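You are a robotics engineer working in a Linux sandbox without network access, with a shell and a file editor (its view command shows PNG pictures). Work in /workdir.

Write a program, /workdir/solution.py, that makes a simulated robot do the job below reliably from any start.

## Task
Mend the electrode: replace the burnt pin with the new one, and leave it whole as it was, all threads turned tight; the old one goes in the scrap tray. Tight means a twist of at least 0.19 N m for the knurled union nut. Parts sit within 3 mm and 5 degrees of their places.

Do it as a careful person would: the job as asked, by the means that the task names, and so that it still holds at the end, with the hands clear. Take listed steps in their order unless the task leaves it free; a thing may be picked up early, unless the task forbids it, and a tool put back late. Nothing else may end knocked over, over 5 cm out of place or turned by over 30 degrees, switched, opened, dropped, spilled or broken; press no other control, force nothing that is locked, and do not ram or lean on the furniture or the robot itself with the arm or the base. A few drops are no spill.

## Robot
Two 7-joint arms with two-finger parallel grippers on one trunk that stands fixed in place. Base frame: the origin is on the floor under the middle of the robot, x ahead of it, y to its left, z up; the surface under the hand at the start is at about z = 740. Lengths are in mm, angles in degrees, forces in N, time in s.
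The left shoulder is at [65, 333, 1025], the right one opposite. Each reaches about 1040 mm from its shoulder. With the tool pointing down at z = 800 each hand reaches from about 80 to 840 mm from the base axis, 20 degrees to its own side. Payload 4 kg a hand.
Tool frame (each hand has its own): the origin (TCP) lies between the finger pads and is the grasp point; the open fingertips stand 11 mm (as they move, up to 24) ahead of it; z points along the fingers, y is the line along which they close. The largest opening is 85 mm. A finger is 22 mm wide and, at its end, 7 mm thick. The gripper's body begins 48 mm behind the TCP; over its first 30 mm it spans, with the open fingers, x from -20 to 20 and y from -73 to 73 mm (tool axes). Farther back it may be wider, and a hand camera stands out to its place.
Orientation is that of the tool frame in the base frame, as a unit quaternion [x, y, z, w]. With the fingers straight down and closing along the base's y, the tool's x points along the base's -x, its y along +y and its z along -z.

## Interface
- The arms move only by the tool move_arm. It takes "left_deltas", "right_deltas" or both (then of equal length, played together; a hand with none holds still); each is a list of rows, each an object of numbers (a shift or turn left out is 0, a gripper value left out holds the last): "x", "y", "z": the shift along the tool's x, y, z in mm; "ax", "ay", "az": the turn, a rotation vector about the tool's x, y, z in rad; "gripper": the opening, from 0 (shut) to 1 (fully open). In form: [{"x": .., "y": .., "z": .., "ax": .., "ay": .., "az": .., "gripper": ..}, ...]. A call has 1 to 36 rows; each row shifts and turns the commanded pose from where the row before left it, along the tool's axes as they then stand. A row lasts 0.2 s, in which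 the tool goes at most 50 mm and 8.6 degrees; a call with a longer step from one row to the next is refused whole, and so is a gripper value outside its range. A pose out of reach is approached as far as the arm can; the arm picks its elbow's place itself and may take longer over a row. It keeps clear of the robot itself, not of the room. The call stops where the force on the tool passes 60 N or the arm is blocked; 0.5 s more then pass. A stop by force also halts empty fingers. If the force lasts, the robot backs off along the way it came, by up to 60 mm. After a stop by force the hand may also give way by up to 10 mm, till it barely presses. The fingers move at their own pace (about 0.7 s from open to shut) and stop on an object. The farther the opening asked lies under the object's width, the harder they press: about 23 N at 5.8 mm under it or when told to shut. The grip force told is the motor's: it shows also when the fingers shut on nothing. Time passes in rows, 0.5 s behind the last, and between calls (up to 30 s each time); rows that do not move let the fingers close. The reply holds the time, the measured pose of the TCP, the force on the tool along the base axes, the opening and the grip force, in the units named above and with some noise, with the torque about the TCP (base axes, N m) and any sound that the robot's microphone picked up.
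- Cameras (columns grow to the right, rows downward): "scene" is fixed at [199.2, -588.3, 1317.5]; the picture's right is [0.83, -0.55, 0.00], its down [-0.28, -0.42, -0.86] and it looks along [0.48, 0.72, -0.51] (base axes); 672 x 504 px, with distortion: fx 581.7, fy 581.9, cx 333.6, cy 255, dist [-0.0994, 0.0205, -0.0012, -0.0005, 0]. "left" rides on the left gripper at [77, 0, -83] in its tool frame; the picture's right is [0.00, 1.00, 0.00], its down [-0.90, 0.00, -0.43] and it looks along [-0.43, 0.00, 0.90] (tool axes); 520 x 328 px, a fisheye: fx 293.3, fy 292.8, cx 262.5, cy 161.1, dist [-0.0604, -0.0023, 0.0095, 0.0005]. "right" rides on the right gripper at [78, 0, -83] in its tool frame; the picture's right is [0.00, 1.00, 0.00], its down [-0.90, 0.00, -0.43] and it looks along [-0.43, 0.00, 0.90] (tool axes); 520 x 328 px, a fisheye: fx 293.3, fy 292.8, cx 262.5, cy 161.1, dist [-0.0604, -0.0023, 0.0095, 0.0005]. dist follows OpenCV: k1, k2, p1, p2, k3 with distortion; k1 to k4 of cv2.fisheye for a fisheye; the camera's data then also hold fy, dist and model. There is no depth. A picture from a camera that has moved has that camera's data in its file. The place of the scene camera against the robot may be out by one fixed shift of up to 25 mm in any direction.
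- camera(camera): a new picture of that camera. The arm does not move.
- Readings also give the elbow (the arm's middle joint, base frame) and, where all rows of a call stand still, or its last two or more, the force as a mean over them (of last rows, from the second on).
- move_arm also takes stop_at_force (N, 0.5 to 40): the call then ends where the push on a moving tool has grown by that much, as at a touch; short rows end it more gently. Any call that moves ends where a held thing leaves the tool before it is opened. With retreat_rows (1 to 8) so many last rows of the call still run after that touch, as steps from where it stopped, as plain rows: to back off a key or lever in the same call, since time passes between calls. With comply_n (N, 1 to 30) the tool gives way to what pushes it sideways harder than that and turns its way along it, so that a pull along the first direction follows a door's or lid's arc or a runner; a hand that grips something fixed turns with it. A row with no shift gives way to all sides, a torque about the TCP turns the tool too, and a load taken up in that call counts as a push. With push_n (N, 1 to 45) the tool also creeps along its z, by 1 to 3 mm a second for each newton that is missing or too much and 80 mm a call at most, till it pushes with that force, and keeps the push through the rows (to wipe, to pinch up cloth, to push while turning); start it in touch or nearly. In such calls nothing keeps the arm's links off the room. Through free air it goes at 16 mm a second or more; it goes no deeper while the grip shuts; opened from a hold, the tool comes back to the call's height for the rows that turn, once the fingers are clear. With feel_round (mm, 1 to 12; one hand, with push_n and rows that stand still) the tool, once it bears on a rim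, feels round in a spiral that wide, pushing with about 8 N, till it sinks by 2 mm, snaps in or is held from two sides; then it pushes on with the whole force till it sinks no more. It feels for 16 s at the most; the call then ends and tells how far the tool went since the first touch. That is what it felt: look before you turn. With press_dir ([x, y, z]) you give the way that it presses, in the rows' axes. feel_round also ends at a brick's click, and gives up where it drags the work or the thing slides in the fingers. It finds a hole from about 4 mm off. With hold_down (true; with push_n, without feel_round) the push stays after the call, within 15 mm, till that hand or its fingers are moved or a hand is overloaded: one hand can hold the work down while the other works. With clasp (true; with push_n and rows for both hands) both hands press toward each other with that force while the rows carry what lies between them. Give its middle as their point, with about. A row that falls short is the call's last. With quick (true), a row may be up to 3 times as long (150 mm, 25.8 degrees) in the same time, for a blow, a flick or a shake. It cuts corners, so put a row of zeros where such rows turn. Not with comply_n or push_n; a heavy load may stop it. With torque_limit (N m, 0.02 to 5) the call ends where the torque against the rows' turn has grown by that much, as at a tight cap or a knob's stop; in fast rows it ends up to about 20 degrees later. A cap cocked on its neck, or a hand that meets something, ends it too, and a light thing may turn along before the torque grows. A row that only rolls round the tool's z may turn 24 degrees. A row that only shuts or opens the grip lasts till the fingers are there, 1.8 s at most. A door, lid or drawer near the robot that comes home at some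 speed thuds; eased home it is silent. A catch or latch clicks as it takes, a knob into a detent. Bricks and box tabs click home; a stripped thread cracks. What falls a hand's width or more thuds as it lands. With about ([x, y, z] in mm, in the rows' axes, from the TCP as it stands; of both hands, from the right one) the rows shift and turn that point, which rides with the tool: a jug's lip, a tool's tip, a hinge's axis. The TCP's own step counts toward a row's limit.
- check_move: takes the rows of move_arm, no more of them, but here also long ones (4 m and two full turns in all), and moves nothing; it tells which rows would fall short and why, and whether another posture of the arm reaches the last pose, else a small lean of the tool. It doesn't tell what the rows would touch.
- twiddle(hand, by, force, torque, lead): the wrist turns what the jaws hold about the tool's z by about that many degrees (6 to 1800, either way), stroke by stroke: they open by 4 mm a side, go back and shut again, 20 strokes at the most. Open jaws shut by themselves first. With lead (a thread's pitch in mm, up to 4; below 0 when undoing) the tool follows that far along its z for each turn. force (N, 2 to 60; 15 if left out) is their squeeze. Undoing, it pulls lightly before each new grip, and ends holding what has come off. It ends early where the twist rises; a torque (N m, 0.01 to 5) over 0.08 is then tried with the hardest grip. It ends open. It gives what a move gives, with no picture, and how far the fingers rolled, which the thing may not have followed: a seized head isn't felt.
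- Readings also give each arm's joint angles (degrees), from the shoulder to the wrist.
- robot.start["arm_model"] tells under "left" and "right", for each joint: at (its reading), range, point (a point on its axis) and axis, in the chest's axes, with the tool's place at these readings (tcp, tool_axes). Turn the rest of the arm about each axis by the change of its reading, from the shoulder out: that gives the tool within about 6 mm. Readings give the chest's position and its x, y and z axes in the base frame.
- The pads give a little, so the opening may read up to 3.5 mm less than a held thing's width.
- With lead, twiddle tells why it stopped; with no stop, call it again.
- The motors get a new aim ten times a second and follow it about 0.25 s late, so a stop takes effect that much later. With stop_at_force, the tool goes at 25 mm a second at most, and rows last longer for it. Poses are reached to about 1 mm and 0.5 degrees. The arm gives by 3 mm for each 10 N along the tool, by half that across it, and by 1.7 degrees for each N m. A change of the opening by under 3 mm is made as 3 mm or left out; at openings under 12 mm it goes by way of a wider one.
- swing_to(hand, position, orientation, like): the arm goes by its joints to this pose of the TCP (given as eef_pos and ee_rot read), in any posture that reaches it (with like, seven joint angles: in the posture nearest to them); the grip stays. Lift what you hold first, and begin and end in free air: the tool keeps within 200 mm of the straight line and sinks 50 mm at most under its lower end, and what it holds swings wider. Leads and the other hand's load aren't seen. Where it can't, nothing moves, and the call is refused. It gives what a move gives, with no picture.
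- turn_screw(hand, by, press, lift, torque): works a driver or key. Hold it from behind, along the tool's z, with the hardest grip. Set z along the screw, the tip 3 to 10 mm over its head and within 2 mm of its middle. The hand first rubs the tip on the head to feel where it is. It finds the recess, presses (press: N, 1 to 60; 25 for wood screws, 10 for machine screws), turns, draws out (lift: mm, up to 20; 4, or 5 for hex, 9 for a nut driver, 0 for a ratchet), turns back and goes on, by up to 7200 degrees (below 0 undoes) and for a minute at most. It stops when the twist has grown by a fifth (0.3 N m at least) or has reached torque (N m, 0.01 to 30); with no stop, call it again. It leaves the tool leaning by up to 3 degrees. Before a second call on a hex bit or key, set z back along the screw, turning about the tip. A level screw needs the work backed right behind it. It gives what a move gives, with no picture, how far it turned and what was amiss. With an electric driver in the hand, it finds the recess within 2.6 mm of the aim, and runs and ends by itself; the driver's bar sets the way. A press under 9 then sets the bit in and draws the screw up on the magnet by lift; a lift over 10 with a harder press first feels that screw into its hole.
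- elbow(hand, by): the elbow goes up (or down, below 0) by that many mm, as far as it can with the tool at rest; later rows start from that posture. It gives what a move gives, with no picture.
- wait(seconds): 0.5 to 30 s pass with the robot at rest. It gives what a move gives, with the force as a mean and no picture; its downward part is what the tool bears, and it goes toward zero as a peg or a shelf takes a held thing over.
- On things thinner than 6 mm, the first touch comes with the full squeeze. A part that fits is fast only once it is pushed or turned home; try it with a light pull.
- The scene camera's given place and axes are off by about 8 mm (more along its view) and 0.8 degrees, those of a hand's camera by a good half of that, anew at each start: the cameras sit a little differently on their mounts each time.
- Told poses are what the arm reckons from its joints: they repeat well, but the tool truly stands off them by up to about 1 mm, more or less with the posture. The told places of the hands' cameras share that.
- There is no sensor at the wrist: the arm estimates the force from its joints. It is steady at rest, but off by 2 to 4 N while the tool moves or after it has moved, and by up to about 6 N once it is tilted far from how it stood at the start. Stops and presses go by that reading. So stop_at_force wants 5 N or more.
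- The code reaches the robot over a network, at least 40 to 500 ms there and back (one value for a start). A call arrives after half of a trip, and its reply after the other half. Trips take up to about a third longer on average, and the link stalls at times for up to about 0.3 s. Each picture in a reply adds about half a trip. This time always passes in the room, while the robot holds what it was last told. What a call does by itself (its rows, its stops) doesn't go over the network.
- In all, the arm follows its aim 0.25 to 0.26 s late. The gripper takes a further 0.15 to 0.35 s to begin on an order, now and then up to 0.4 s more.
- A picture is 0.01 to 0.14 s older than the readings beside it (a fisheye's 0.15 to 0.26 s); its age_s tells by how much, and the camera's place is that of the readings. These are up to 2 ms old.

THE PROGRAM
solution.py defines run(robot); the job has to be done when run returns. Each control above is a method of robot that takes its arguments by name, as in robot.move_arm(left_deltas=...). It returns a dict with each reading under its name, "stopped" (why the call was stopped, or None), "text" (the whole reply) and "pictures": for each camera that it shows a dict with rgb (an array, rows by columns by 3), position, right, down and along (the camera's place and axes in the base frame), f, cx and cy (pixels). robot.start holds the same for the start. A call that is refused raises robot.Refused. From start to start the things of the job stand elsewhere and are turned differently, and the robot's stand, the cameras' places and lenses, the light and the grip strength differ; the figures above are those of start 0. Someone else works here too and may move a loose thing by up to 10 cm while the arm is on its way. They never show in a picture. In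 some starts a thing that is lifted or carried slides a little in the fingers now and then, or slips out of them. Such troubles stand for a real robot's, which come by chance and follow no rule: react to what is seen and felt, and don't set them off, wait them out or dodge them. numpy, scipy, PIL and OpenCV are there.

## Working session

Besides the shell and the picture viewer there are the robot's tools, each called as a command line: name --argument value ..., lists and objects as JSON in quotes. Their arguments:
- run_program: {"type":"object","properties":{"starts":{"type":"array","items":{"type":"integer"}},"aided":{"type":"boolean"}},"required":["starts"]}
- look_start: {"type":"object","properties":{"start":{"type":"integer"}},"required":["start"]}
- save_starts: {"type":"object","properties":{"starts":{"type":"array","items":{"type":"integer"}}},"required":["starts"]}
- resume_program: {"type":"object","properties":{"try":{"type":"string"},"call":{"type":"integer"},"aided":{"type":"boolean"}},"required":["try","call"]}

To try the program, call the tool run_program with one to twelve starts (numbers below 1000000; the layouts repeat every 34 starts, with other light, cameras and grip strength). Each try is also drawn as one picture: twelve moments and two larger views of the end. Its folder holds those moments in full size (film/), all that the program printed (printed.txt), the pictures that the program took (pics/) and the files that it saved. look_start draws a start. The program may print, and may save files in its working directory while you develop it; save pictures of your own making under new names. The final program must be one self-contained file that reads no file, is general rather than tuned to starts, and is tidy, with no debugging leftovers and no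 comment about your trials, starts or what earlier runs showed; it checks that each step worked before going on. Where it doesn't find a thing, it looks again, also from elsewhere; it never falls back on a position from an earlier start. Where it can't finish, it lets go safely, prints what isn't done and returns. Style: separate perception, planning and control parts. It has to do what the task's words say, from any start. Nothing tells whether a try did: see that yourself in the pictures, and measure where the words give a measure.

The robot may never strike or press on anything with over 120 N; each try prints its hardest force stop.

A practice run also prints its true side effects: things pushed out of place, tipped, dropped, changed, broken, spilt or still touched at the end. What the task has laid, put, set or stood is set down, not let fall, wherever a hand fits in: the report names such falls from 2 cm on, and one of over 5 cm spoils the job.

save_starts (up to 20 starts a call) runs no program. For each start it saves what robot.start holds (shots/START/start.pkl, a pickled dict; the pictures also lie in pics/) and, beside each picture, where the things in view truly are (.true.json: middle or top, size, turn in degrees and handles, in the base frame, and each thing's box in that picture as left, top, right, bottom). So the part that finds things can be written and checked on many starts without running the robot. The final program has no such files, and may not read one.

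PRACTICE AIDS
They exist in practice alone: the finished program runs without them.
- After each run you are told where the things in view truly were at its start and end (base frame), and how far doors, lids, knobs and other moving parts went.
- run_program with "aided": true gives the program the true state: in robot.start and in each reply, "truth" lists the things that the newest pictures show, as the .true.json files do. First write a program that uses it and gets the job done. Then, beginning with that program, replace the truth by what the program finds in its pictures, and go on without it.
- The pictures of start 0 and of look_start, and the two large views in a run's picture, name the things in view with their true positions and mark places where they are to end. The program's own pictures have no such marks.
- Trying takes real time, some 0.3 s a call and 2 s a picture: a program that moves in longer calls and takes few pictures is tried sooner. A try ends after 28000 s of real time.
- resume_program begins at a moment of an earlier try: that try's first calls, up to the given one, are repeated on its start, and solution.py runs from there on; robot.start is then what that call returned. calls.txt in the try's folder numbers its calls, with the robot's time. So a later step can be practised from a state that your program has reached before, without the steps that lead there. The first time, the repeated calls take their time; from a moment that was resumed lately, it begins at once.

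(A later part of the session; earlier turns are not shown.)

View /workdir/pics/a.png

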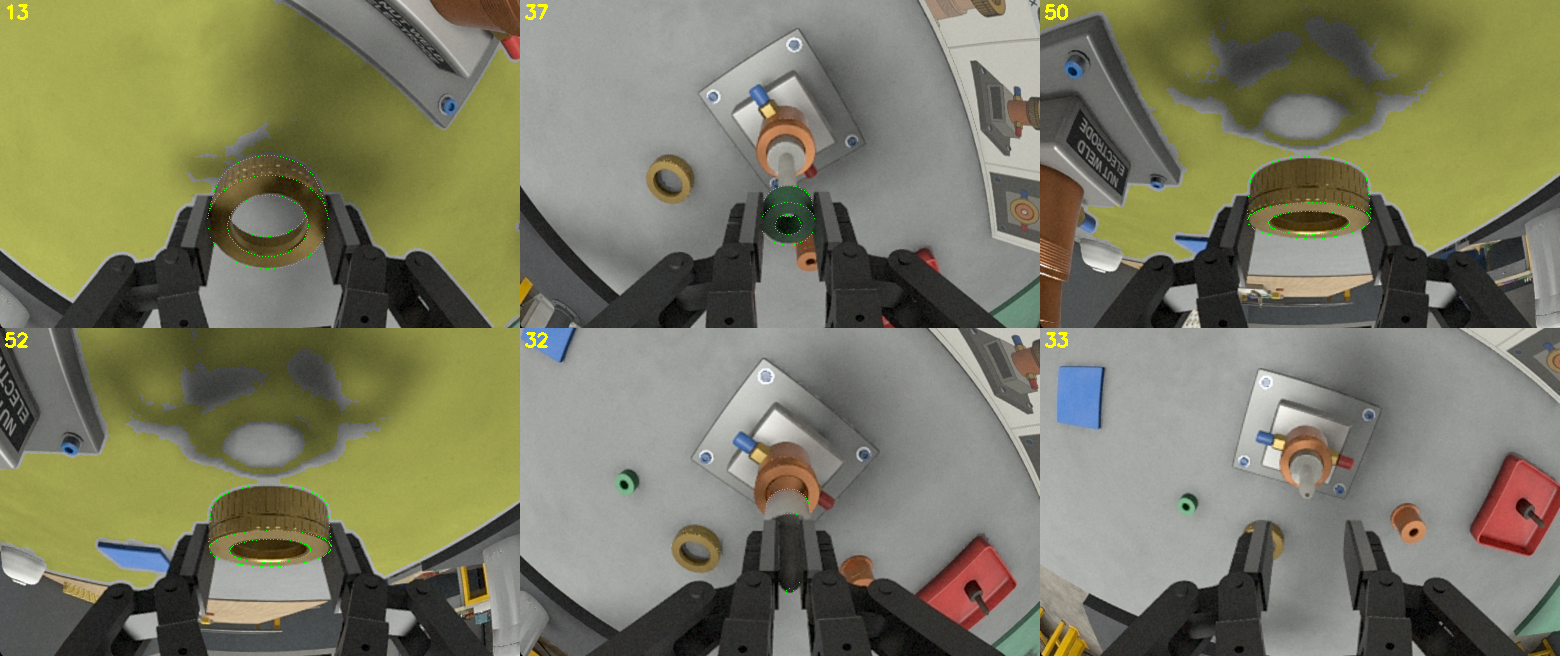

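```bash
cd /workdir/dev; ls; wc -l s?_*.py debug.py; cat build.sh; cat debug.py; cat tr.sh; cat lg.py
```

```text
base.py
build.sh
cams006.pkl
core.py
debug.py
e1.py
e2.py
e3.py
e4.py
e5.py
e6.py
geom.py
lg.py
mount006.pkl
p0.py
s1_geometry.py
s2_perception.py
s3_parts.py
s4_planning.py
s5_control.py
s6_job.py
t1.py
t2.py
t3.py
t4.py
t5.py
t6.py
t7.py
tr.sh
util.py
x1.py
  223 s1_geometry.py
  290 s2_perception.py
  168 s3_parts.py
  343 s4_planning.py
  119 s5_control.py
  379 s6_job.py
   74 debug.py
 1596 total
#!/bin/bash
cd /workdir/dev
cat s1_geometry.py s2_perception.py s3_parts.py s4_planning.py s5_control.py s6_job.py > core.py
if [ "$1" = final ]; then cp core.py ../solution.py; else cat core.py debug.py $1 > ../solution.py; fi
python3 -c "exec(open('/workdir/solution.py').read())" && python3 -m pyflakes core.py 2>/dev/null; wc -l core.py


# ---- development tracing (not part of the final program)
import pickle as _pk, time as _tm, traceback as _tb
_LOG=[]; _S={'n':0,'t':0,'truth':[],'depth':0,'tag':'','pic':0}
_NAMES={'burnt pin':'burnt pin','new pin':'new pin','sleeve':'sleeve','copper head':'copper head','union nut':'nut'}
def _f(v):
    if isinstance(v,Body):
        return f"B(mid={np.round(v.middle,1).tolist()} tilt={v.tilt:.1f} hd={heading(v.axis):.0f})"
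    if isinstance(v,Part): return v.name
    if isinstance(v,Arm): return v.side
    if isinstance(v,Picture): return 'pic'
    if isinstance(v,Option): return f"O(hover={np.round(v.hover.position).tolist()} low={np.round(v.low.position,1).tolist()} side={heading(np.cross(v.low.frame[:,1],-UP)):.0f} lean={-np.degrees(np.arcsin(v.low.frame[2,0])):.0f})"
    if isinstance(v,Carry): return f"Carry({v.side} {_f(v.grips[0])} -> {_f(v.targets[0])})"
    if isinstance(v,Pose): return f"P({np.round(v.position,1).tolist()})"
    if isinstance(v,np.ndarray): return str(np.round(v,2).tolist()) if v.size<8 else 'arr'
    if isinstance(v,float): return f"{v:.2f}"
    if isinstance(v,tuple): return '('+', '.join(_f(x) for x in v)+')'
    if isinstance(v,list): return f'[{len(v)}]'
    if callable(v) or isinstance(v,(Job,World)): return '.'
    return str(v)
def _p(*a): print(f"{_S['n']:4d} {_S['t']:6.1f} "+' '*_S['depth']+' '.join(map(str,a)))
def _truth(part=None):
    return [(t['name'][-6:],t.get('centre',t.get('top')),t.get('tilt'),t.get('yaw')) for t in _S['truth'] if part is None or _NAMES[part.name] in t['name']]
def _wrap(f,name,enter=False,extra=None):
    def g(*a,**k):
        part=next((x for x in a if isinstance(x,Part)),None)
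        if enter: _p('>',name,*[_f(x) for x in a if isinstance(x,(Part,Arm,Target))]); _S['depth']+=1; old=_S['tag']; _S['tag']=name+':'+(part.name if part else '')
        t=_tm.process_time()
        try: r=f(*a,**k)
        except Exception as e:
            if enter: _S['depth']-=1; _S['tag']=old
            _p('!',name,type(e).__name__,e); raise
        if enter: _S['depth']-=1; _S['tag']=old
        if not enter or r is not None: _p('=',name,_f(r),f'[{_tm.process_time()-t:.1f}s]' if not enter else '',extra(a) if extra else '',_truth(part) if part and _S['truth'] else '')
        return r
    return g
for _n in 'survey true_camera locate spot_on_electrode spot_on_bench spot_tray pick put set_down insert undo_nut do_up_nut wring recover withdraw'.split():
    if hasattr(Job,_n): setattr(Job,_n,_wrap(getattr(Job,_n),_n,True))
def _arm(a): return f"p={np.round(a[0].pose.position,1).tolist()} F={_S.get(a[0].side+'F')} T={a[0].twist:.2f} w={a[0].opening} j7={a[0].roll}"
for _n in 'creep feel_in roll_by shut'.split(): setattr(Arm,_n,_wrap(getattr(Arm,_n),_n,extra=_arm))
Job.reach=_wrap(Job.reach,'reach',extra=lambda a:f"{a[1].side} j={_S[a[1].side]}")
for _n in 'find_electrode calibrate find_tray find_part confirm_loose find_on_electrode find_in_hand electrode_shift spot_is_free plan_carry'.split():
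    if _n in globals(): globals()[_n]=_wrap(globals()[_n],_n)
_look=Arm.look
def _lk(self):
    p=_look(self); _S['pic']+=1
    _LOG.append(dict(n=_S['n'],tag=_S['tag'],side=self.side,data=p.data,pose=tuple(p.pose),opening=p.opening,mount=self.mount,truth=_S['truth'],
        held=None if self.held is None else (self.part.name,self.held.foot,self.held.axis),site=_S['job'].world.site,
        stack={q.name:(b.foot,b.axis) for q,b in _S['job'].world.stack.items()},loose={q.name:(b.foot,b.axis) for q,b in _S['job'].world.loose.items()}))
    _p('pic',len(_LOG)-1,self.side,'' if self.held is None else 'held '+_f(self.held.out_of(self.pose))+' in hand '+_f(self.held)+str(_truth(self.part))); return p
Arm.look=_lk
_init=Job.__init__
def _ji(self,robot): _S['job']=self; _init(self,robot)
Job.__init__=_ji
class _Proxy:
    def __init__(s,r): s._r=r; s.start=r.start; s.Refused=r.Refused
    def __getattr__(s,name):
        def call(**k):
            rep=getattr(s._r,name)(**k); _S['n']+=1
            _S['t']=rep.get('time',_S['t'])
            if 'truth' in rep and name=='camera': _S['truth']=rep['truth']
            for h in('left','right'):
                if h+'_joint angles' in rep: _S[h]=[int(x) for x in rep[h+'_joint angles']]; _S[h+'F']=rep[h+'_ft_force']
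            ex=[l[:220] for l in rep['text'].split('\n') if l and not l.startswith(('left_','right_','chest','time','left joints','right joints','every row'))]
            if ex and name!='camera': _p('  |',name,*ex)
            return rep
        return call
_run=run
def run(robot):
    try: _run(_Proxy(robot))
    except Exception: _tb.print_exc(file=__import__('sys').stdout)
    w=_S['job'].world
    _pk.dump(dict(pics=_LOG,bare=w.map.bare,low=w.map.low,back=w.back_edge,site=w.site),open('log.pkl','wb'))
#!/bin/bash
# usage: tr.sh run from to [grep -v extra]
f=$(ls -d /workdir/runs/$1*|head -1)/printed.txt
awk -v a=$2 -v b=$3 '($1+0>=a && $1+0<=b) || $1 !~ /^[0-9]+$/' $f | grep -v "settle\|= locate\|= spot_on\|> spot_on\|= shut True\|pic [0-9]* [a-z]* $\|= set_down True\|> set_down\|> insert\|spot_is_free True${4:+\|$4}" | sed -e 's/\[[0-9]\.[0-9]s\]//' -e 's/hover=[^ ]* [^ ]* [^ ]* //' -e 's/\.0\([],]\)/\1/g' -e 's/, /,/g' -e 's/  */ /g' -e "/reach\|plan_carry/s/\[('.*//" | cut -c1-230
exec(open('/workdir/dev/core.py').read())
from util import *
import pickle,glob
PARTS={p.name:p for p in (OLD_PIN,NEW_PIN,SLEEVE,HEAD,NUT)}
TN={'burnt pin':'burnt pin','new pin':'new pin','sleeve':'sleeve','copper head':'copper head','union nut':'nut'}
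def loadlog(run):
    return pickle.load(open(glob.glob(f'/workdir/runs/{run}*/log.pkl')[0],'rb'))
def pic(e): return Picture(e['data'],e['mount'],Pose(*e['pose']),e['opening'])
def bodies(d): return {PARTS[k]:Body(PARTS[k].shape,*v) for k,v in d.items()}
def held(e): return Body(PARTS[e['held'][0]].shape,*e['held'][1:])
def truth(e,part):
    return next((t for t in e['truth'] if TN[part.name] in t['name']),None)
def draw(im,p,bs,others=[],col=(0,255,0),k=1):
    for ed in visible_edges(Sight(p,p.camera,list(bs),list(others))):
        for x,y in ed.pixels: cv2.circle(im,(int(round((x+.5)*k-.5)),int(round((y+.5)*k-.5))),0 if k<2 else 1,col,-1)
    return im
def bright(im,g=0.7): return (255*(im/255.)**g).astype(np.uint8)
def show(items,cols=3,out='../pics/a.png',crop=None,k=1):
    ims=[]; C={}
    for run,i in items:
        if run not in C: C[run]=loadlog(run)
        e=C[run]['pics'][i]; im=bright(e['data']['rgb'].copy())
        if crop: im=im[crop[1]:crop[3],crop[0]:crop[2]]
        if k!=1: im=cv2.resize(im,None,fx=k,fy=k,interpolation=cv2.INTER_CUBIC)
        ims.append(label(im,f'{run[-2:]}:{i}'))
    montage(ims,cols,out)
```

```bash
cd /workdir/dev; cat s1_geometry.py s2_perception.py
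```

```text
"""Mends a nut weld electrode: the burnt pin comes out and the new one goes in.

The file has five parts: geometry, perception, planning, control and the job itself.
Lengths are in mm and angles in degrees, in the base frame unless said otherwise.
"""
from collections import namedtuple
from itertools import chain

import cv2
import numpy as np
from scipy.spatial.transform import Rotation


class Trouble(Exception):
    """The job cannot go on; the message says why."""


class Mishap(Exception):
    """A step did not work out, and can be tried again after a fresh look."""


# =============================================================================
# Geometry: the parts and the hand
# =============================================================================

UP = np.array([0.0, 0.0, 1.0])
BENCH = 740.0
FINGER_WIDTH = 22.0


def unit(v):
    v = np.asarray(v, float)
    return v / (np.linalg.norm(v, axis=-1, keepdims=True) + 1e-12)


def rotation(degrees):
    """The matrix of a rotation vector given in degrees."""
    return Rotation.from_rotvec(np.asarray(degrees, float), degrees=True).as_matrix()


def angle_between(a, b):
    return float(np.degrees(np.arccos(np.clip(unit(a) @ unit(b), -1, 1))))


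def least_turn(a, b):
    """The smallest rotation that takes direction a to direction b."""
    return rotation(unit(np.cross(a, b)) * angle_between(a, b))


def wrapped(degrees):
    return (degrees + 180.0) % 360.0 - 180.0


def level(degrees):
    """The horizontal unit vector with this heading."""
    return np.array([np.cos(np.radians(degrees)), np.sin(np.radians(degrees)), 0.0])


def heading(v):
    return float(np.degrees(np.arctan2(v[1], v[0])))


def apart(a, b):
    """The distance between two places, seen from above."""
    return float(np.hypot(a[0] - b[0], a[1] - b[1]))


def at_height(place, z):
    return np.array([place[0], place[1], z], float)


class Pose(namedtuple("Pose", "position frame")):
    """A pose of a tool; the columns of frame are its axes."""

    def moved(self, shift):
        return Pose(self.position + shift, self.frame)

    def raised(self, by):
        return self.moved(by * UP)


def tool_frame(camera_side, lean=0.0):
    """Fingers down, the camera toward the heading camera_side. A lean above 0 lowers the camera."""
    x = level(camera_side)
    y = np.cross(-UP, x)
    return rotation(-lean * y) @ np.column_stack([x, y, -UP])


def fingertip(opening):
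    """How far the fingertips stand ahead of the TCP: they swing forward as they shut."""
    return float(np.sqrt(57.0 ** 2 - (opening / 2 - 5.0) ** 2) - 32.2)


class Shape:
    """A turned part: its section as (radius, height), the rims that show as edges, and
    the flanks (radius, height, radius, height) that form its outline."""
    CELL = 0.2

    def __init__(self, section, rims, flanks):
        self.section, self.rims, self.flanks = np.array(section, float), rims, flanks
        self.radius, self.height = self.section.max(axis=0)
        grid = np.zeros((int(self.height / self.CELL) + 8, int(self.radius / self.CELL) + 8), np.uint8)
        cv2.fillPoly(grid, [np.round(self.section / self.CELL + [0, 3]).astype(np.int32)], 1)
        self.core = cv2.erode(grid, np.ones((3, 3), np.uint8)).astype(bool)


class Body(namedtuple("Body", "shape foot axis")):
    """A shape in space: the middle of its lower face, and its axis."""

    @property
    def middle(self):
        return self.along(self.shape.height / 2)

    @property
    def tilt(self):
        return angle_between(self.axis, UP)

    @property
    def upright(self):
        return self.tilt < 40

    @property
    def inverted(self):
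        return self.tilt > 140

    @property
    def heights(self):
        """Its lowest and its highest z."""
        r, z = self.shape.section.T
        centres, spread = self.foot[2] + z * self.axis[2], r * np.hypot(*self.axis[:2])
        return float((centres - spread).min()), float((centres + spread).max())

    def along(self, height):
        return self.foot + self.axis * height

    def moved(self, shift):
        return self._replace(foot=self.foot + shift)

    def turned(self, degrees, pivot):
        turn = rotation(degrees)
        return Body(self.shape, pivot + turn @ (self.foot - pivot), turn @ self.axis)

    def into(self, pose):
        """This body in the frame of the pose."""
        return Body(self.shape, (self.foot - pose.position) @ pose.frame, self.axis @ pose.frame)

    def out_of(self, pose):
        """This body, given in the frame of the pose, in the base frame."""
        return Body(self.shape, pose.position + pose.frame @ self.foot, pose.frame @ self.axis)

    def contains(self, points):
        offset = points - self.foot
        z = offset @ self.axis
        r = np.sqrt(np.maximum((offset * offset).sum(-1) - z * z, 0))
        core = self.shape.core
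        row = np.clip(np.round(z / Shape.CELL + 3), 0, core.shape[0] - 1).astype(int)
        col = np.clip(np.round(r / Shape.CELL), 0, core.shape[1] - 1).astype(int)
        return core[row, col]

    def surface(self, marks, eye):
        """Points for marks (radius, height, radians round the axis from the side facing eye)."""
        side = unit(np.cross(self.axis, eye - self.foot))
        front = np.cross(side, self.axis)
        r, z, phi = marks.T[:, :, None]
        return self.foot + z * self.axis + r * (np.cos(phi) * front + np.sin(phi) * side)

    def edge_marks(self, eye, spacing):
        """Marks on the rims and on the outline seen from eye, and for each a neighbour along its edge."""
        marks, steps = [], []
        for r, z in self.shape.rims:
            count = max(4, int(2 * np.pi * r / spacing))
            marks += [(r, z, phi) for phi in np.linspace(-np.pi, np.pi, count, endpoint=False)]
            steps += [(0, 0, 0.01)] * count
        rise = (eye - self.foot) @ self.axis
        reach = np.linalg.norm(np.cross(eye - self.foot, self.axis)) + 1e-6
        for r0, z0, r1, z1 in self.shape.flanks:
            slope = (r1 - r0) / (z1 - z0)
            cosine = (r0 + slope * (rise - z0)) / reach
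            if abs(cosine) < 0.95:
                count = max(1, int((z1 - z0) * reach / np.hypot(reach, rise) / spacing))
                for z in z0 + (np.arange(count) + 0.5) * (z1 - z0) / count:
                    marks += [(r0 + slope * (z - z0), z, s * np.arccos(cosine)) for s in (-1, 1)]
                    steps += [(0.1 * slope, 0.1, 0)] * 2
        return np.array(marks), np.array(marks) + steps


HOLDER = Shape([(0, 0), (19.4, 0), (19.4, 48), (12.5, 48), (12.5, 34), (0, 34)],
               [(19.6, 48), (12.5, 48), (19.4, 0)], [(19.4, 1, 19.4, 36)])
HOLDER_SEAT = 42.0
PIN = Shape([(0, 0), (12, 0), (12, 26), (5, 26), (5, 54), (3.8, 60), (1.5, 64), (0, 64)],
            [(12, 0), (12, 26), (1.5, 64)], [(12, 0, 12, 26), (5, 27, 5, 54), (5, 54, 3.8, 60)])

# seat: height of its foot over the bench in the electrode; width: where it is gripped;
# hold: height of the fingertips over its foot when it is gripped upright.
Part = namedtuple("Part", "name shape colour seat width hold")
OLD_PIN = Part("burnt pin", PIN, "dark", 76.0, 10.0, 29.0)
NEW_PIN = Part("new pin", PIN, "white", 76.0, 10.0, 29.0)
SLEEVE = Part("sleeve", Shape([(5.7, 0), (12, 0), (12, 14), (5.7, 14)],
                              [(12, 0), (5.7, 0), (12, 14), (5.7, 14)], [(12, 0, 12, 14)]),
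              "green", 102.0, 24.0, 3.0)
HEAD = Part("copper head",
            Shape([(12.6, 0), (19.3, 0), (19.3, 4.4), (16, 4.4), (15.8, 36), (6.2, 36), (6.2, 27), (12.6, 27)],
                  [(19.3, 0), (12.6, 0), (19.2, 4.4), (15.8, 36), (6.2, 36)], [(16, 5, 16, 35)]),
            "copper", 90.0, 32.0, 10.0)
NUT = Part("union nut", Shape([(20.3, 0), (25.8, 0), (25.8, 18), (17.1, 18), (17.1, 13), (20.3, 13)],
                              [(25.8, 0), (20.3, 0), (25.8, 18), (17.1, 18)], [(26, 2, 26, 16)]),
           "brass", 82.0, 52.0, 3.5)
PITCH = 1.5
THREAD = 6.0
TRAY_SIZE = (160.0, 130.0, 30.0)
TRAY_FLOOR = 4.0


def seated(part, site):
    """The part in its place in the electrode, whose axis meets the bench at site."""
    return Body(part.shape, site + part.seat * UP, UP)


def electrode(site, stack):
    """The bodies of the holder and of the parts on it."""
    return [Body(HOLDER, site + HOLDER_SEAT * UP, UP)] + [seated(part, site) for part in stack]


# =============================================================================
# Perception
# =============================================================================

NO_MOUNT_ERROR = np.zeros(6)


class Camera:
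    """A hand's fisheye camera, corrected by mount: a shift and a turn in its own axes."""

    def __init__(self, data, mount):
        axes = Rotation.from_matrix(np.column_stack([data["right"], data["down"], data["along"]])).as_matrix()
        self.eye = np.asarray(data["position"], float) + axes @ mount[:3]
        self.axes = axes @ rotation(mount[3:])
        self.focus = np.array([data["f"], data["fy"]])
        self.centre = np.array([data["cx"], data["cy"]])
        self.dist = np.append(np.asarray(data["dist"], float)[3::-1], 1.0)

    def project(self, points):
        local = (points - self.eye) @ self.axes
        off_axis = np.hypot(local[..., 0], local[..., 1]) + 1e-9
        angle = np.arctan2(off_axis, local[..., 2])
        bent = angle * np.polyval(self.dist, np.minimum(angle, 1.3) ** 2)
        return local[..., :2] * (bent / off_axis)[..., None] * self.focus + self.centre

    def on_plane(self, pixels, z):
        """Where the rays of these pixels meet the height z."""
        flat = (np.asarray(pixels, float) - self.centre) / self.focus
        bent = angle = np.linalg.norm(flat, axis=-1, keepdims=True) + 1e-9
        for _ in range(8):
            angle = bent / np.polyval(self.dist, angle ** 2)
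        rays = np.concatenate([flat * np.sin(angle) / bent, np.cos(angle)], axis=-1) @ self.axes.T
        return self.eye + rays * (z - self.eye[2]) / np.minimum(rays[..., 2:], -1e-3)

    def pixel_size(self, point):
        """How many mm a pixel spans at this point."""
        return float(np.linalg.norm(point - self.eye) / self.focus[0])


def lookup(image, pixels):
    """The image's values at the nearest pixels."""
    cols = np.clip(np.round(pixels[..., 0]).astype(int), 0, image.shape[1] - 1)
    rows = np.clip(np.round(pixels[..., 1]).astype(int), 0, image.shape[0] - 1)
    return image[rows, cols]


def blobs(mask):
    """The pixels (column, row) of each connected patch, largest first."""
    count, labels = cv2.connectedComponents(mask.astype(np.uint8))
    patches = [np.argwhere(labels == k)[:, ::-1] for k in range(1, count)]
    return sorted(patches, key=len, reverse=True)


def opened(mask, size):
    kernel = cv2.getStructuringElement(cv2.MORPH_ELLIPSE, (size, size))
    return cv2.morphologyEx(mask.astype(np.uint8), cv2.MORPH_OPEN, kernel).astype(bool)


class Picture:
    """A hand camera's picture, with the pose and the opening of the hand that took it."""

    def __init__(self, data, mount, pose, opening):
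        self.data, self.pose, self.opening = data, pose, opening
        self.camera = Camera(data, mount)
        rgb = self._balanced(np.asarray(data["rgb"], np.float32))
        self.tone = cv2.GaussianBlur(np.log(rgb + 25), (0, 0), 0.6)
        self.slopes = [cv2.Sobel(self.tone, -1, 1, 0) / 8, cv2.Sobel(self.tone, -1, 0, 1) / 8]
        self.hue, self.saturation, self.value = cv2.split(
            cv2.cvtColor(cv2.GaussianBlur(rgb, (0, 0), 0.9), cv2.COLOR_RGB2HSV))

    @staticmethod
    def _balanced(rgb):
        """The picture scaled so that the grey bench, which fills most of it, is a neutral 120."""
        pixels = rgb[::4, ::4].reshape(-1, 3)
        high, low = pixels.max(axis=1), pixels.min(axis=1)
        greyish = (high - low < 0.3 * high) & (high > 0.5 * np.percentile(high, 70))
        return rgb * (120 / np.maximum(np.median(pixels[greyish] if greyish.any() else pixels, axis=0), 10))

    def coloured(self, colour):
        """The mask of a colour; white and dark are judged against the surroundings."""
        if colour in ("white", "dark"):
            around = cv2.medianBlur(np.clip(self.value / 2, 1, 255).astype(np.uint8), 61) * 2.0
            if colour == "white":
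                return (self.saturation < 0.25) & (self.value > 1.16 * np.minimum(around, 150))
            return (self.saturation < 0.45) & (self.value < 0.62 * around)
        hue, width, least = {"red": (358, 11, 0.42), "copper": (21, 11, 0.35), "brass": (46, 14, 0.33),
                             "green": (145, 35, 0.25), "blue": (217, 25, 0.4)}[colour]
        return (abs(wrapped(self.hue - hue)) < width) & (self.saturation > least) & (self.value > 25)

    def plain_grey(self, steepest):
        """The mask of what is grey and has no edge steeper than this."""
        smooth = cv2.GaussianBlur(self.tone, (0, 0), 1.1)
        slope = np.sqrt((cv2.Sobel(smooth, -1, 1, 0) ** 2 + cv2.Sobel(smooth, -1, 0, 1) ** 2).mean(axis=2)) / 8
        return opened((slope < steepest) & (self.saturation < 0.25), 5)

    def bare_bench(self):
        """The mask of the largest plain grey area."""
        mask = np.zeros(self.value.shape, bool)
        for patch in blobs(self.plain_grey(0.022) & (self.value > 40))[:1]:
            mask[patch[:, 1], patch[:, 0]] = True
        return mask

    def shows(self, points, margin=3):
        """Which points lie in the picture and are not behind the fingers."""
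        pixels = self.camera.project(points)
        size = np.array(self.value.shape[::-1])
        inside = ((pixels >= margin) & (pixels < size - margin)).all(axis=-1)
        eye = (self.camera.eye - self.pose.position) @ self.pose.frame
        rays = (points - self.camera.eye) @ self.pose.frame
        half, tip = self.opening / 2, fingertip(self.opening)
        for x in (19.0, 12.0, 6.0, 0.0, -6.0, -12.0):
            share = (x - eye[0]) / np.minimum(rays[..., 0], -1e-6)
            y, back = abs(eye[1] + share * rays[..., 1]) - half, tip - eye[2] - share * rays[..., 2]
            pad = (abs(x) <= 12) & (back > -2) & (y > -1) & (y < 13 + 0.3 * back)
            links = (back > 32) & (y > -1 - (back - 32) * max(half - 6, 0) / 45) & (y < 42)
            inside &= ~((share < 1) & (pad | links))
        return inside

    def edge_strength(self, pixels, normals):
        """From 0 to 1: how clearly an edge with this normal runs through each pixel."""
        dx, dy = lookup(self.slopes[0], pixels), lookup(self.slopes[1], pixels)
        nx, ny = normals[..., :1], normals[..., 1:]
        across = np.linalg.norm(dx * nx + dy * ny, axis=-1)
        along = np.linalg.norm(dx * ny - dy * nx, axis=-1)
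        clear = np.maximum(across - along, 0)
        return clear / (clear + 0.06)

    def best_shift(self, pixels, normals, reach):
        """The shift, of up to reach pixels, that lays these edge points best on the picture's edges."""
        steps = np.arange(-int(reach), int(reach) + 1)
        shifts = np.stack(np.meshgrid(steps, steps), axis=-1).reshape(-1, 2)
        few = slice(None, None, 1 + len(pixels) // 150)
        return shifts[self.edge_strength(pixels[few] + shifts[:, None], normals[few]).mean(axis=1).argmax()]

    def nearest_edges(self, pixels, normals, reach):
        """For each point, how far along its normal the likeliest edge lies, and a weight."""
        steps = np.arange(-reach - 1, reach + 1.01, 0.25)
        lines = pixels[:, None] + steps[:, None] * normals[:, None]
        sideways = (normals[:, ::-1] * [1, -1])[:, None]
        profile = np.mean([cv2.remap(self.tone, (lines + k * sideways).astype(np.float32), None, cv2.INTER_CUBIC,
                                     borderMode=cv2.BORDER_REPLICATE) for k in (-1, 0, 1)], axis=0)
        slope = np.linalg.norm(profile[:, 4:] - profile[:, :-4], axis=-1)
        before, here, after, steps = slope[:, :-2], slope[:, 1:-1], slope[:, 2:], steps[3:-3]
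        merit = np.where((here >= before) & (here > after), here * np.exp(-0.5 * (steps / reach) ** 2), 0)
        best = np.arange(len(pixels)), merit.argmax(axis=1)
        between = 0.125 * (before - after)[best] / np.minimum((before - 2 * here + after)[best], -1e-6)
        return steps[best[1]] + np.clip(between, -0.2, 0.2), np.minimum(merit[best] / 0.12, 1)


# One picture of a model: the bodies that are fitted, and others that may hide them.
Sight = namedtuple("Sight", "picture camera bodies others")
Edges = namedtuple("Edges", "marks pixels normals")


def visible_edges(sight):
    """The edge points of each of the sight's bodies that the picture should show."""
    camera, result = sight.camera, []
    for body in sight.bodies:
        marks, neighbours = body.edge_marks(camera.eye, 3 * camera.pixel_size(body.middle))
        points = body.surface(marks, camera.eye)
        toward_eye = points[:, None] + unit(camera.eye - points)[:, None] * np.r_[1:30:1.0, 30:130:3.0][:, None]
        seen = sight.picture.shows(points)
        for other in sight.bodies + sight.others:
            seen &= ~other.contains(toward_eye).any(axis=1)
        pixels = camera.project(points[seen])
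        tangents = unit(camera.project(body.surface(neighbours[seen], camera.eye)) - pixels)
        result.append(Edges(marks[seen], pixels, tangents[:, ::-1] * [1, -1]))
    return result


def edge_support(sight):
    """From 0 to 1: how well the picture's edges bear the sight's bodies out."""
    edges = visible_edges(sight)
    pixels, normals = np.vstack([e.pixels for e in edges]), np.vstack([e.normals for e in edges])
    near = [sight.picture.edge_strength(pixels + k * normals, normals) for k in (-0.6, 0, 0.6)]
    return float(np.max(near, axis=0).sum() / (len(pixels) + 8))


def fit(model, spread, search=0.0):
    """The parameters that lay model(parameters), a list of sights, on the edges in their pictures.

    They start from zero and are held to it by spread; search is how many mm the start may be off."""
    spread = np.asarray(spread, float)
    parameters = np.zeros(len(spread))
    for reach in ([None] if search else []) + [3.5, 2.5, 2.0, 1.5]:
        marks, targets, normals, weights = [], [], [], []
        for sight in model(parameters):
            edges = visible_edges(sight)
            pixels, across = np.vstack([e.pixels for e in edges]), np.vstack([e.normals for e in edges])
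            marks.append([e.marks for e in edges])
            if not len(pixels):
                continue
            if reach is None:
                far = min(max(search / sight.camera.pixel_size(sight.bodies[-1].middle), 3), 30)
                offsets, weight = across @ sight.picture.best_shift(pixels, across, far), np.ones(len(pixels))
            else:
                offsets, weight = sight.picture.nearest_edges(pixels, across, reach)
            targets.append(pixels + offsets[:, None] * across)
            normals.append(across)
            weights.append(weight)
        if not targets:
            break
        targets, normals, weights = np.vstack(targets), np.vstack(normals), np.concatenate(weights)

        def misfit(p):
            pixels = [sight.camera.project(body.surface(m, sight.camera.eye))
                      for sight, sight_marks in zip(model(p), marks) for body, m in zip(sight.bodies, sight_marks)]
            return ((np.vstack(pixels) - targets) * normals).sum(axis=1)

        error = misfit(parameters)
        slopes = np.column_stack([(misfit(parameters + 0.01 * e) - error) / 0.01 for e in np.eye(len(spread))])
        step = np.zeros(len(spread))
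        for scale in (4.0, 2.0, 1.0, 0.7, 0.7, 0.7):
            weight = weights / (1 + ((error + slopes @ step) / (scale if reach else 3.0)) ** 2) / 4
            step = -np.linalg.solve(slopes.T @ (slopes * weight[:, None]) + np.diag(spread ** -2),
                                    slopes.T @ (weight * error) + parameters / spread ** 2)
        parameters = parameters + step
    return parameters


def silhouette(picture, body):
    """The mask of the pixels that the body covers."""
    mask = np.zeros(picture.value.shape, np.uint8)
    ring = np.linspace(0, 2 * np.pi, 24, endpoint=False)
    section = body.shape.section
    for lower, upper in zip(section, np.roll(section, -1, axis=0)):
        if upper[1] > lower[1]:
            marks = np.array([(r, z, phi) for r, z in (lower, upper) for phi in ring])
            pixels = picture.camera.project(body.surface(marks, picture.camera.eye))
            cv2.fillConvexPoly(mask, cv2.convexHull(np.round(pixels * 8).astype(np.int32)), 1, shift=3)
    return mask.astype(bool)


def colour_share(picture, body, colour, others=()):
    """How much of the body's visible area has the colour."""
    area = silhouette(picture, body)
    for other in others:
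        area &= ~silhouette(picture, other)
    return float((picture.coloured(colour) & area).sum() / (area.sum() + 1))


def find_electrode(pictures, stack):
    """Where the whole electrode's axis meets the bench, roughly, or None."""
    best, best_merit = None, 0.0
    for picture in pictures:
        metal = opened(picture.coloured("brass") | picture.coloured("copper"), 3)
        for patch in blobs(metal):
            place = picture.camera.on_plane(patch.mean(axis=0), BENCH + 90)
            area = len(patch) * picture.camera.pixel_size(place) ** 2
            if not (1200 < area < 7000 and np.hypot(*place[:2]) < 1000):
                continue
            start = at_height(place, BENCH)

            def model(p, start=start, picture=picture):
                return [Sight(picture, picture.camera, electrode(start + [p[0], p[1], 0], stack), [])]

            shift = fit(model, [20, 20], search=18)
            site = start + [shift[0], shift[1], 0]
            nut, head = seated(NUT, site), seated(HEAD, site)
            colours = colour_share(picture, nut, "brass", [head]), colour_share(picture, head, "copper", [nut])
            merit = edge_support(model(shift)[0]) * np.mean(colours)
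            if min(colours) > 0.2 and merit > max(best_merit, 0.2):
                best, best_merit = site, merit
    return best


def calibrate(pictures, site, stack):
    """The camera's mount error and the electrode's site, from close pictures taken from several sides."""
    def model(p):
        return [Sight(picture, Camera(picture.data, p[:6]), electrode(site + p[6:], stack), []) for picture in pictures]

    found = fit(model, [3, 3, 4, 0.4, 0.4, 0.4, 15, 15, 1.0], search=16)
    return found[:6], site + found[6:], min(edge_support(sight) for sight in model(found))


Tray = namedtuple("Tray", "middle heading")


def find_tray(picture):
    """The scrap tray, if the picture shows all of it."""
    camera, (length, width, height) = picture.camera, TRAY_SIZE
    red = cv2.morphologyEx(picture.coloured("red").astype(np.uint8), cv2.MORPH_CLOSE, np.ones((5, 5), np.uint8))
    for patch in blobs(opened(red, 3))[:4]:
        outline = camera.on_plane(cv2.convexHull(patch.astype(np.int32))[:, 0], BENCH + height / 2)
        middle, sides, turn = cv2.minAreaRect(outline[:, :2].astype(np.float32))
        if -15 < max(sides) - length < 40 and -15 < min(sides) - width < 40:
            return Tray(at_height(middle, BENCH), turn if sides[0] > sides[1] else turn + 90)
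    return None
```

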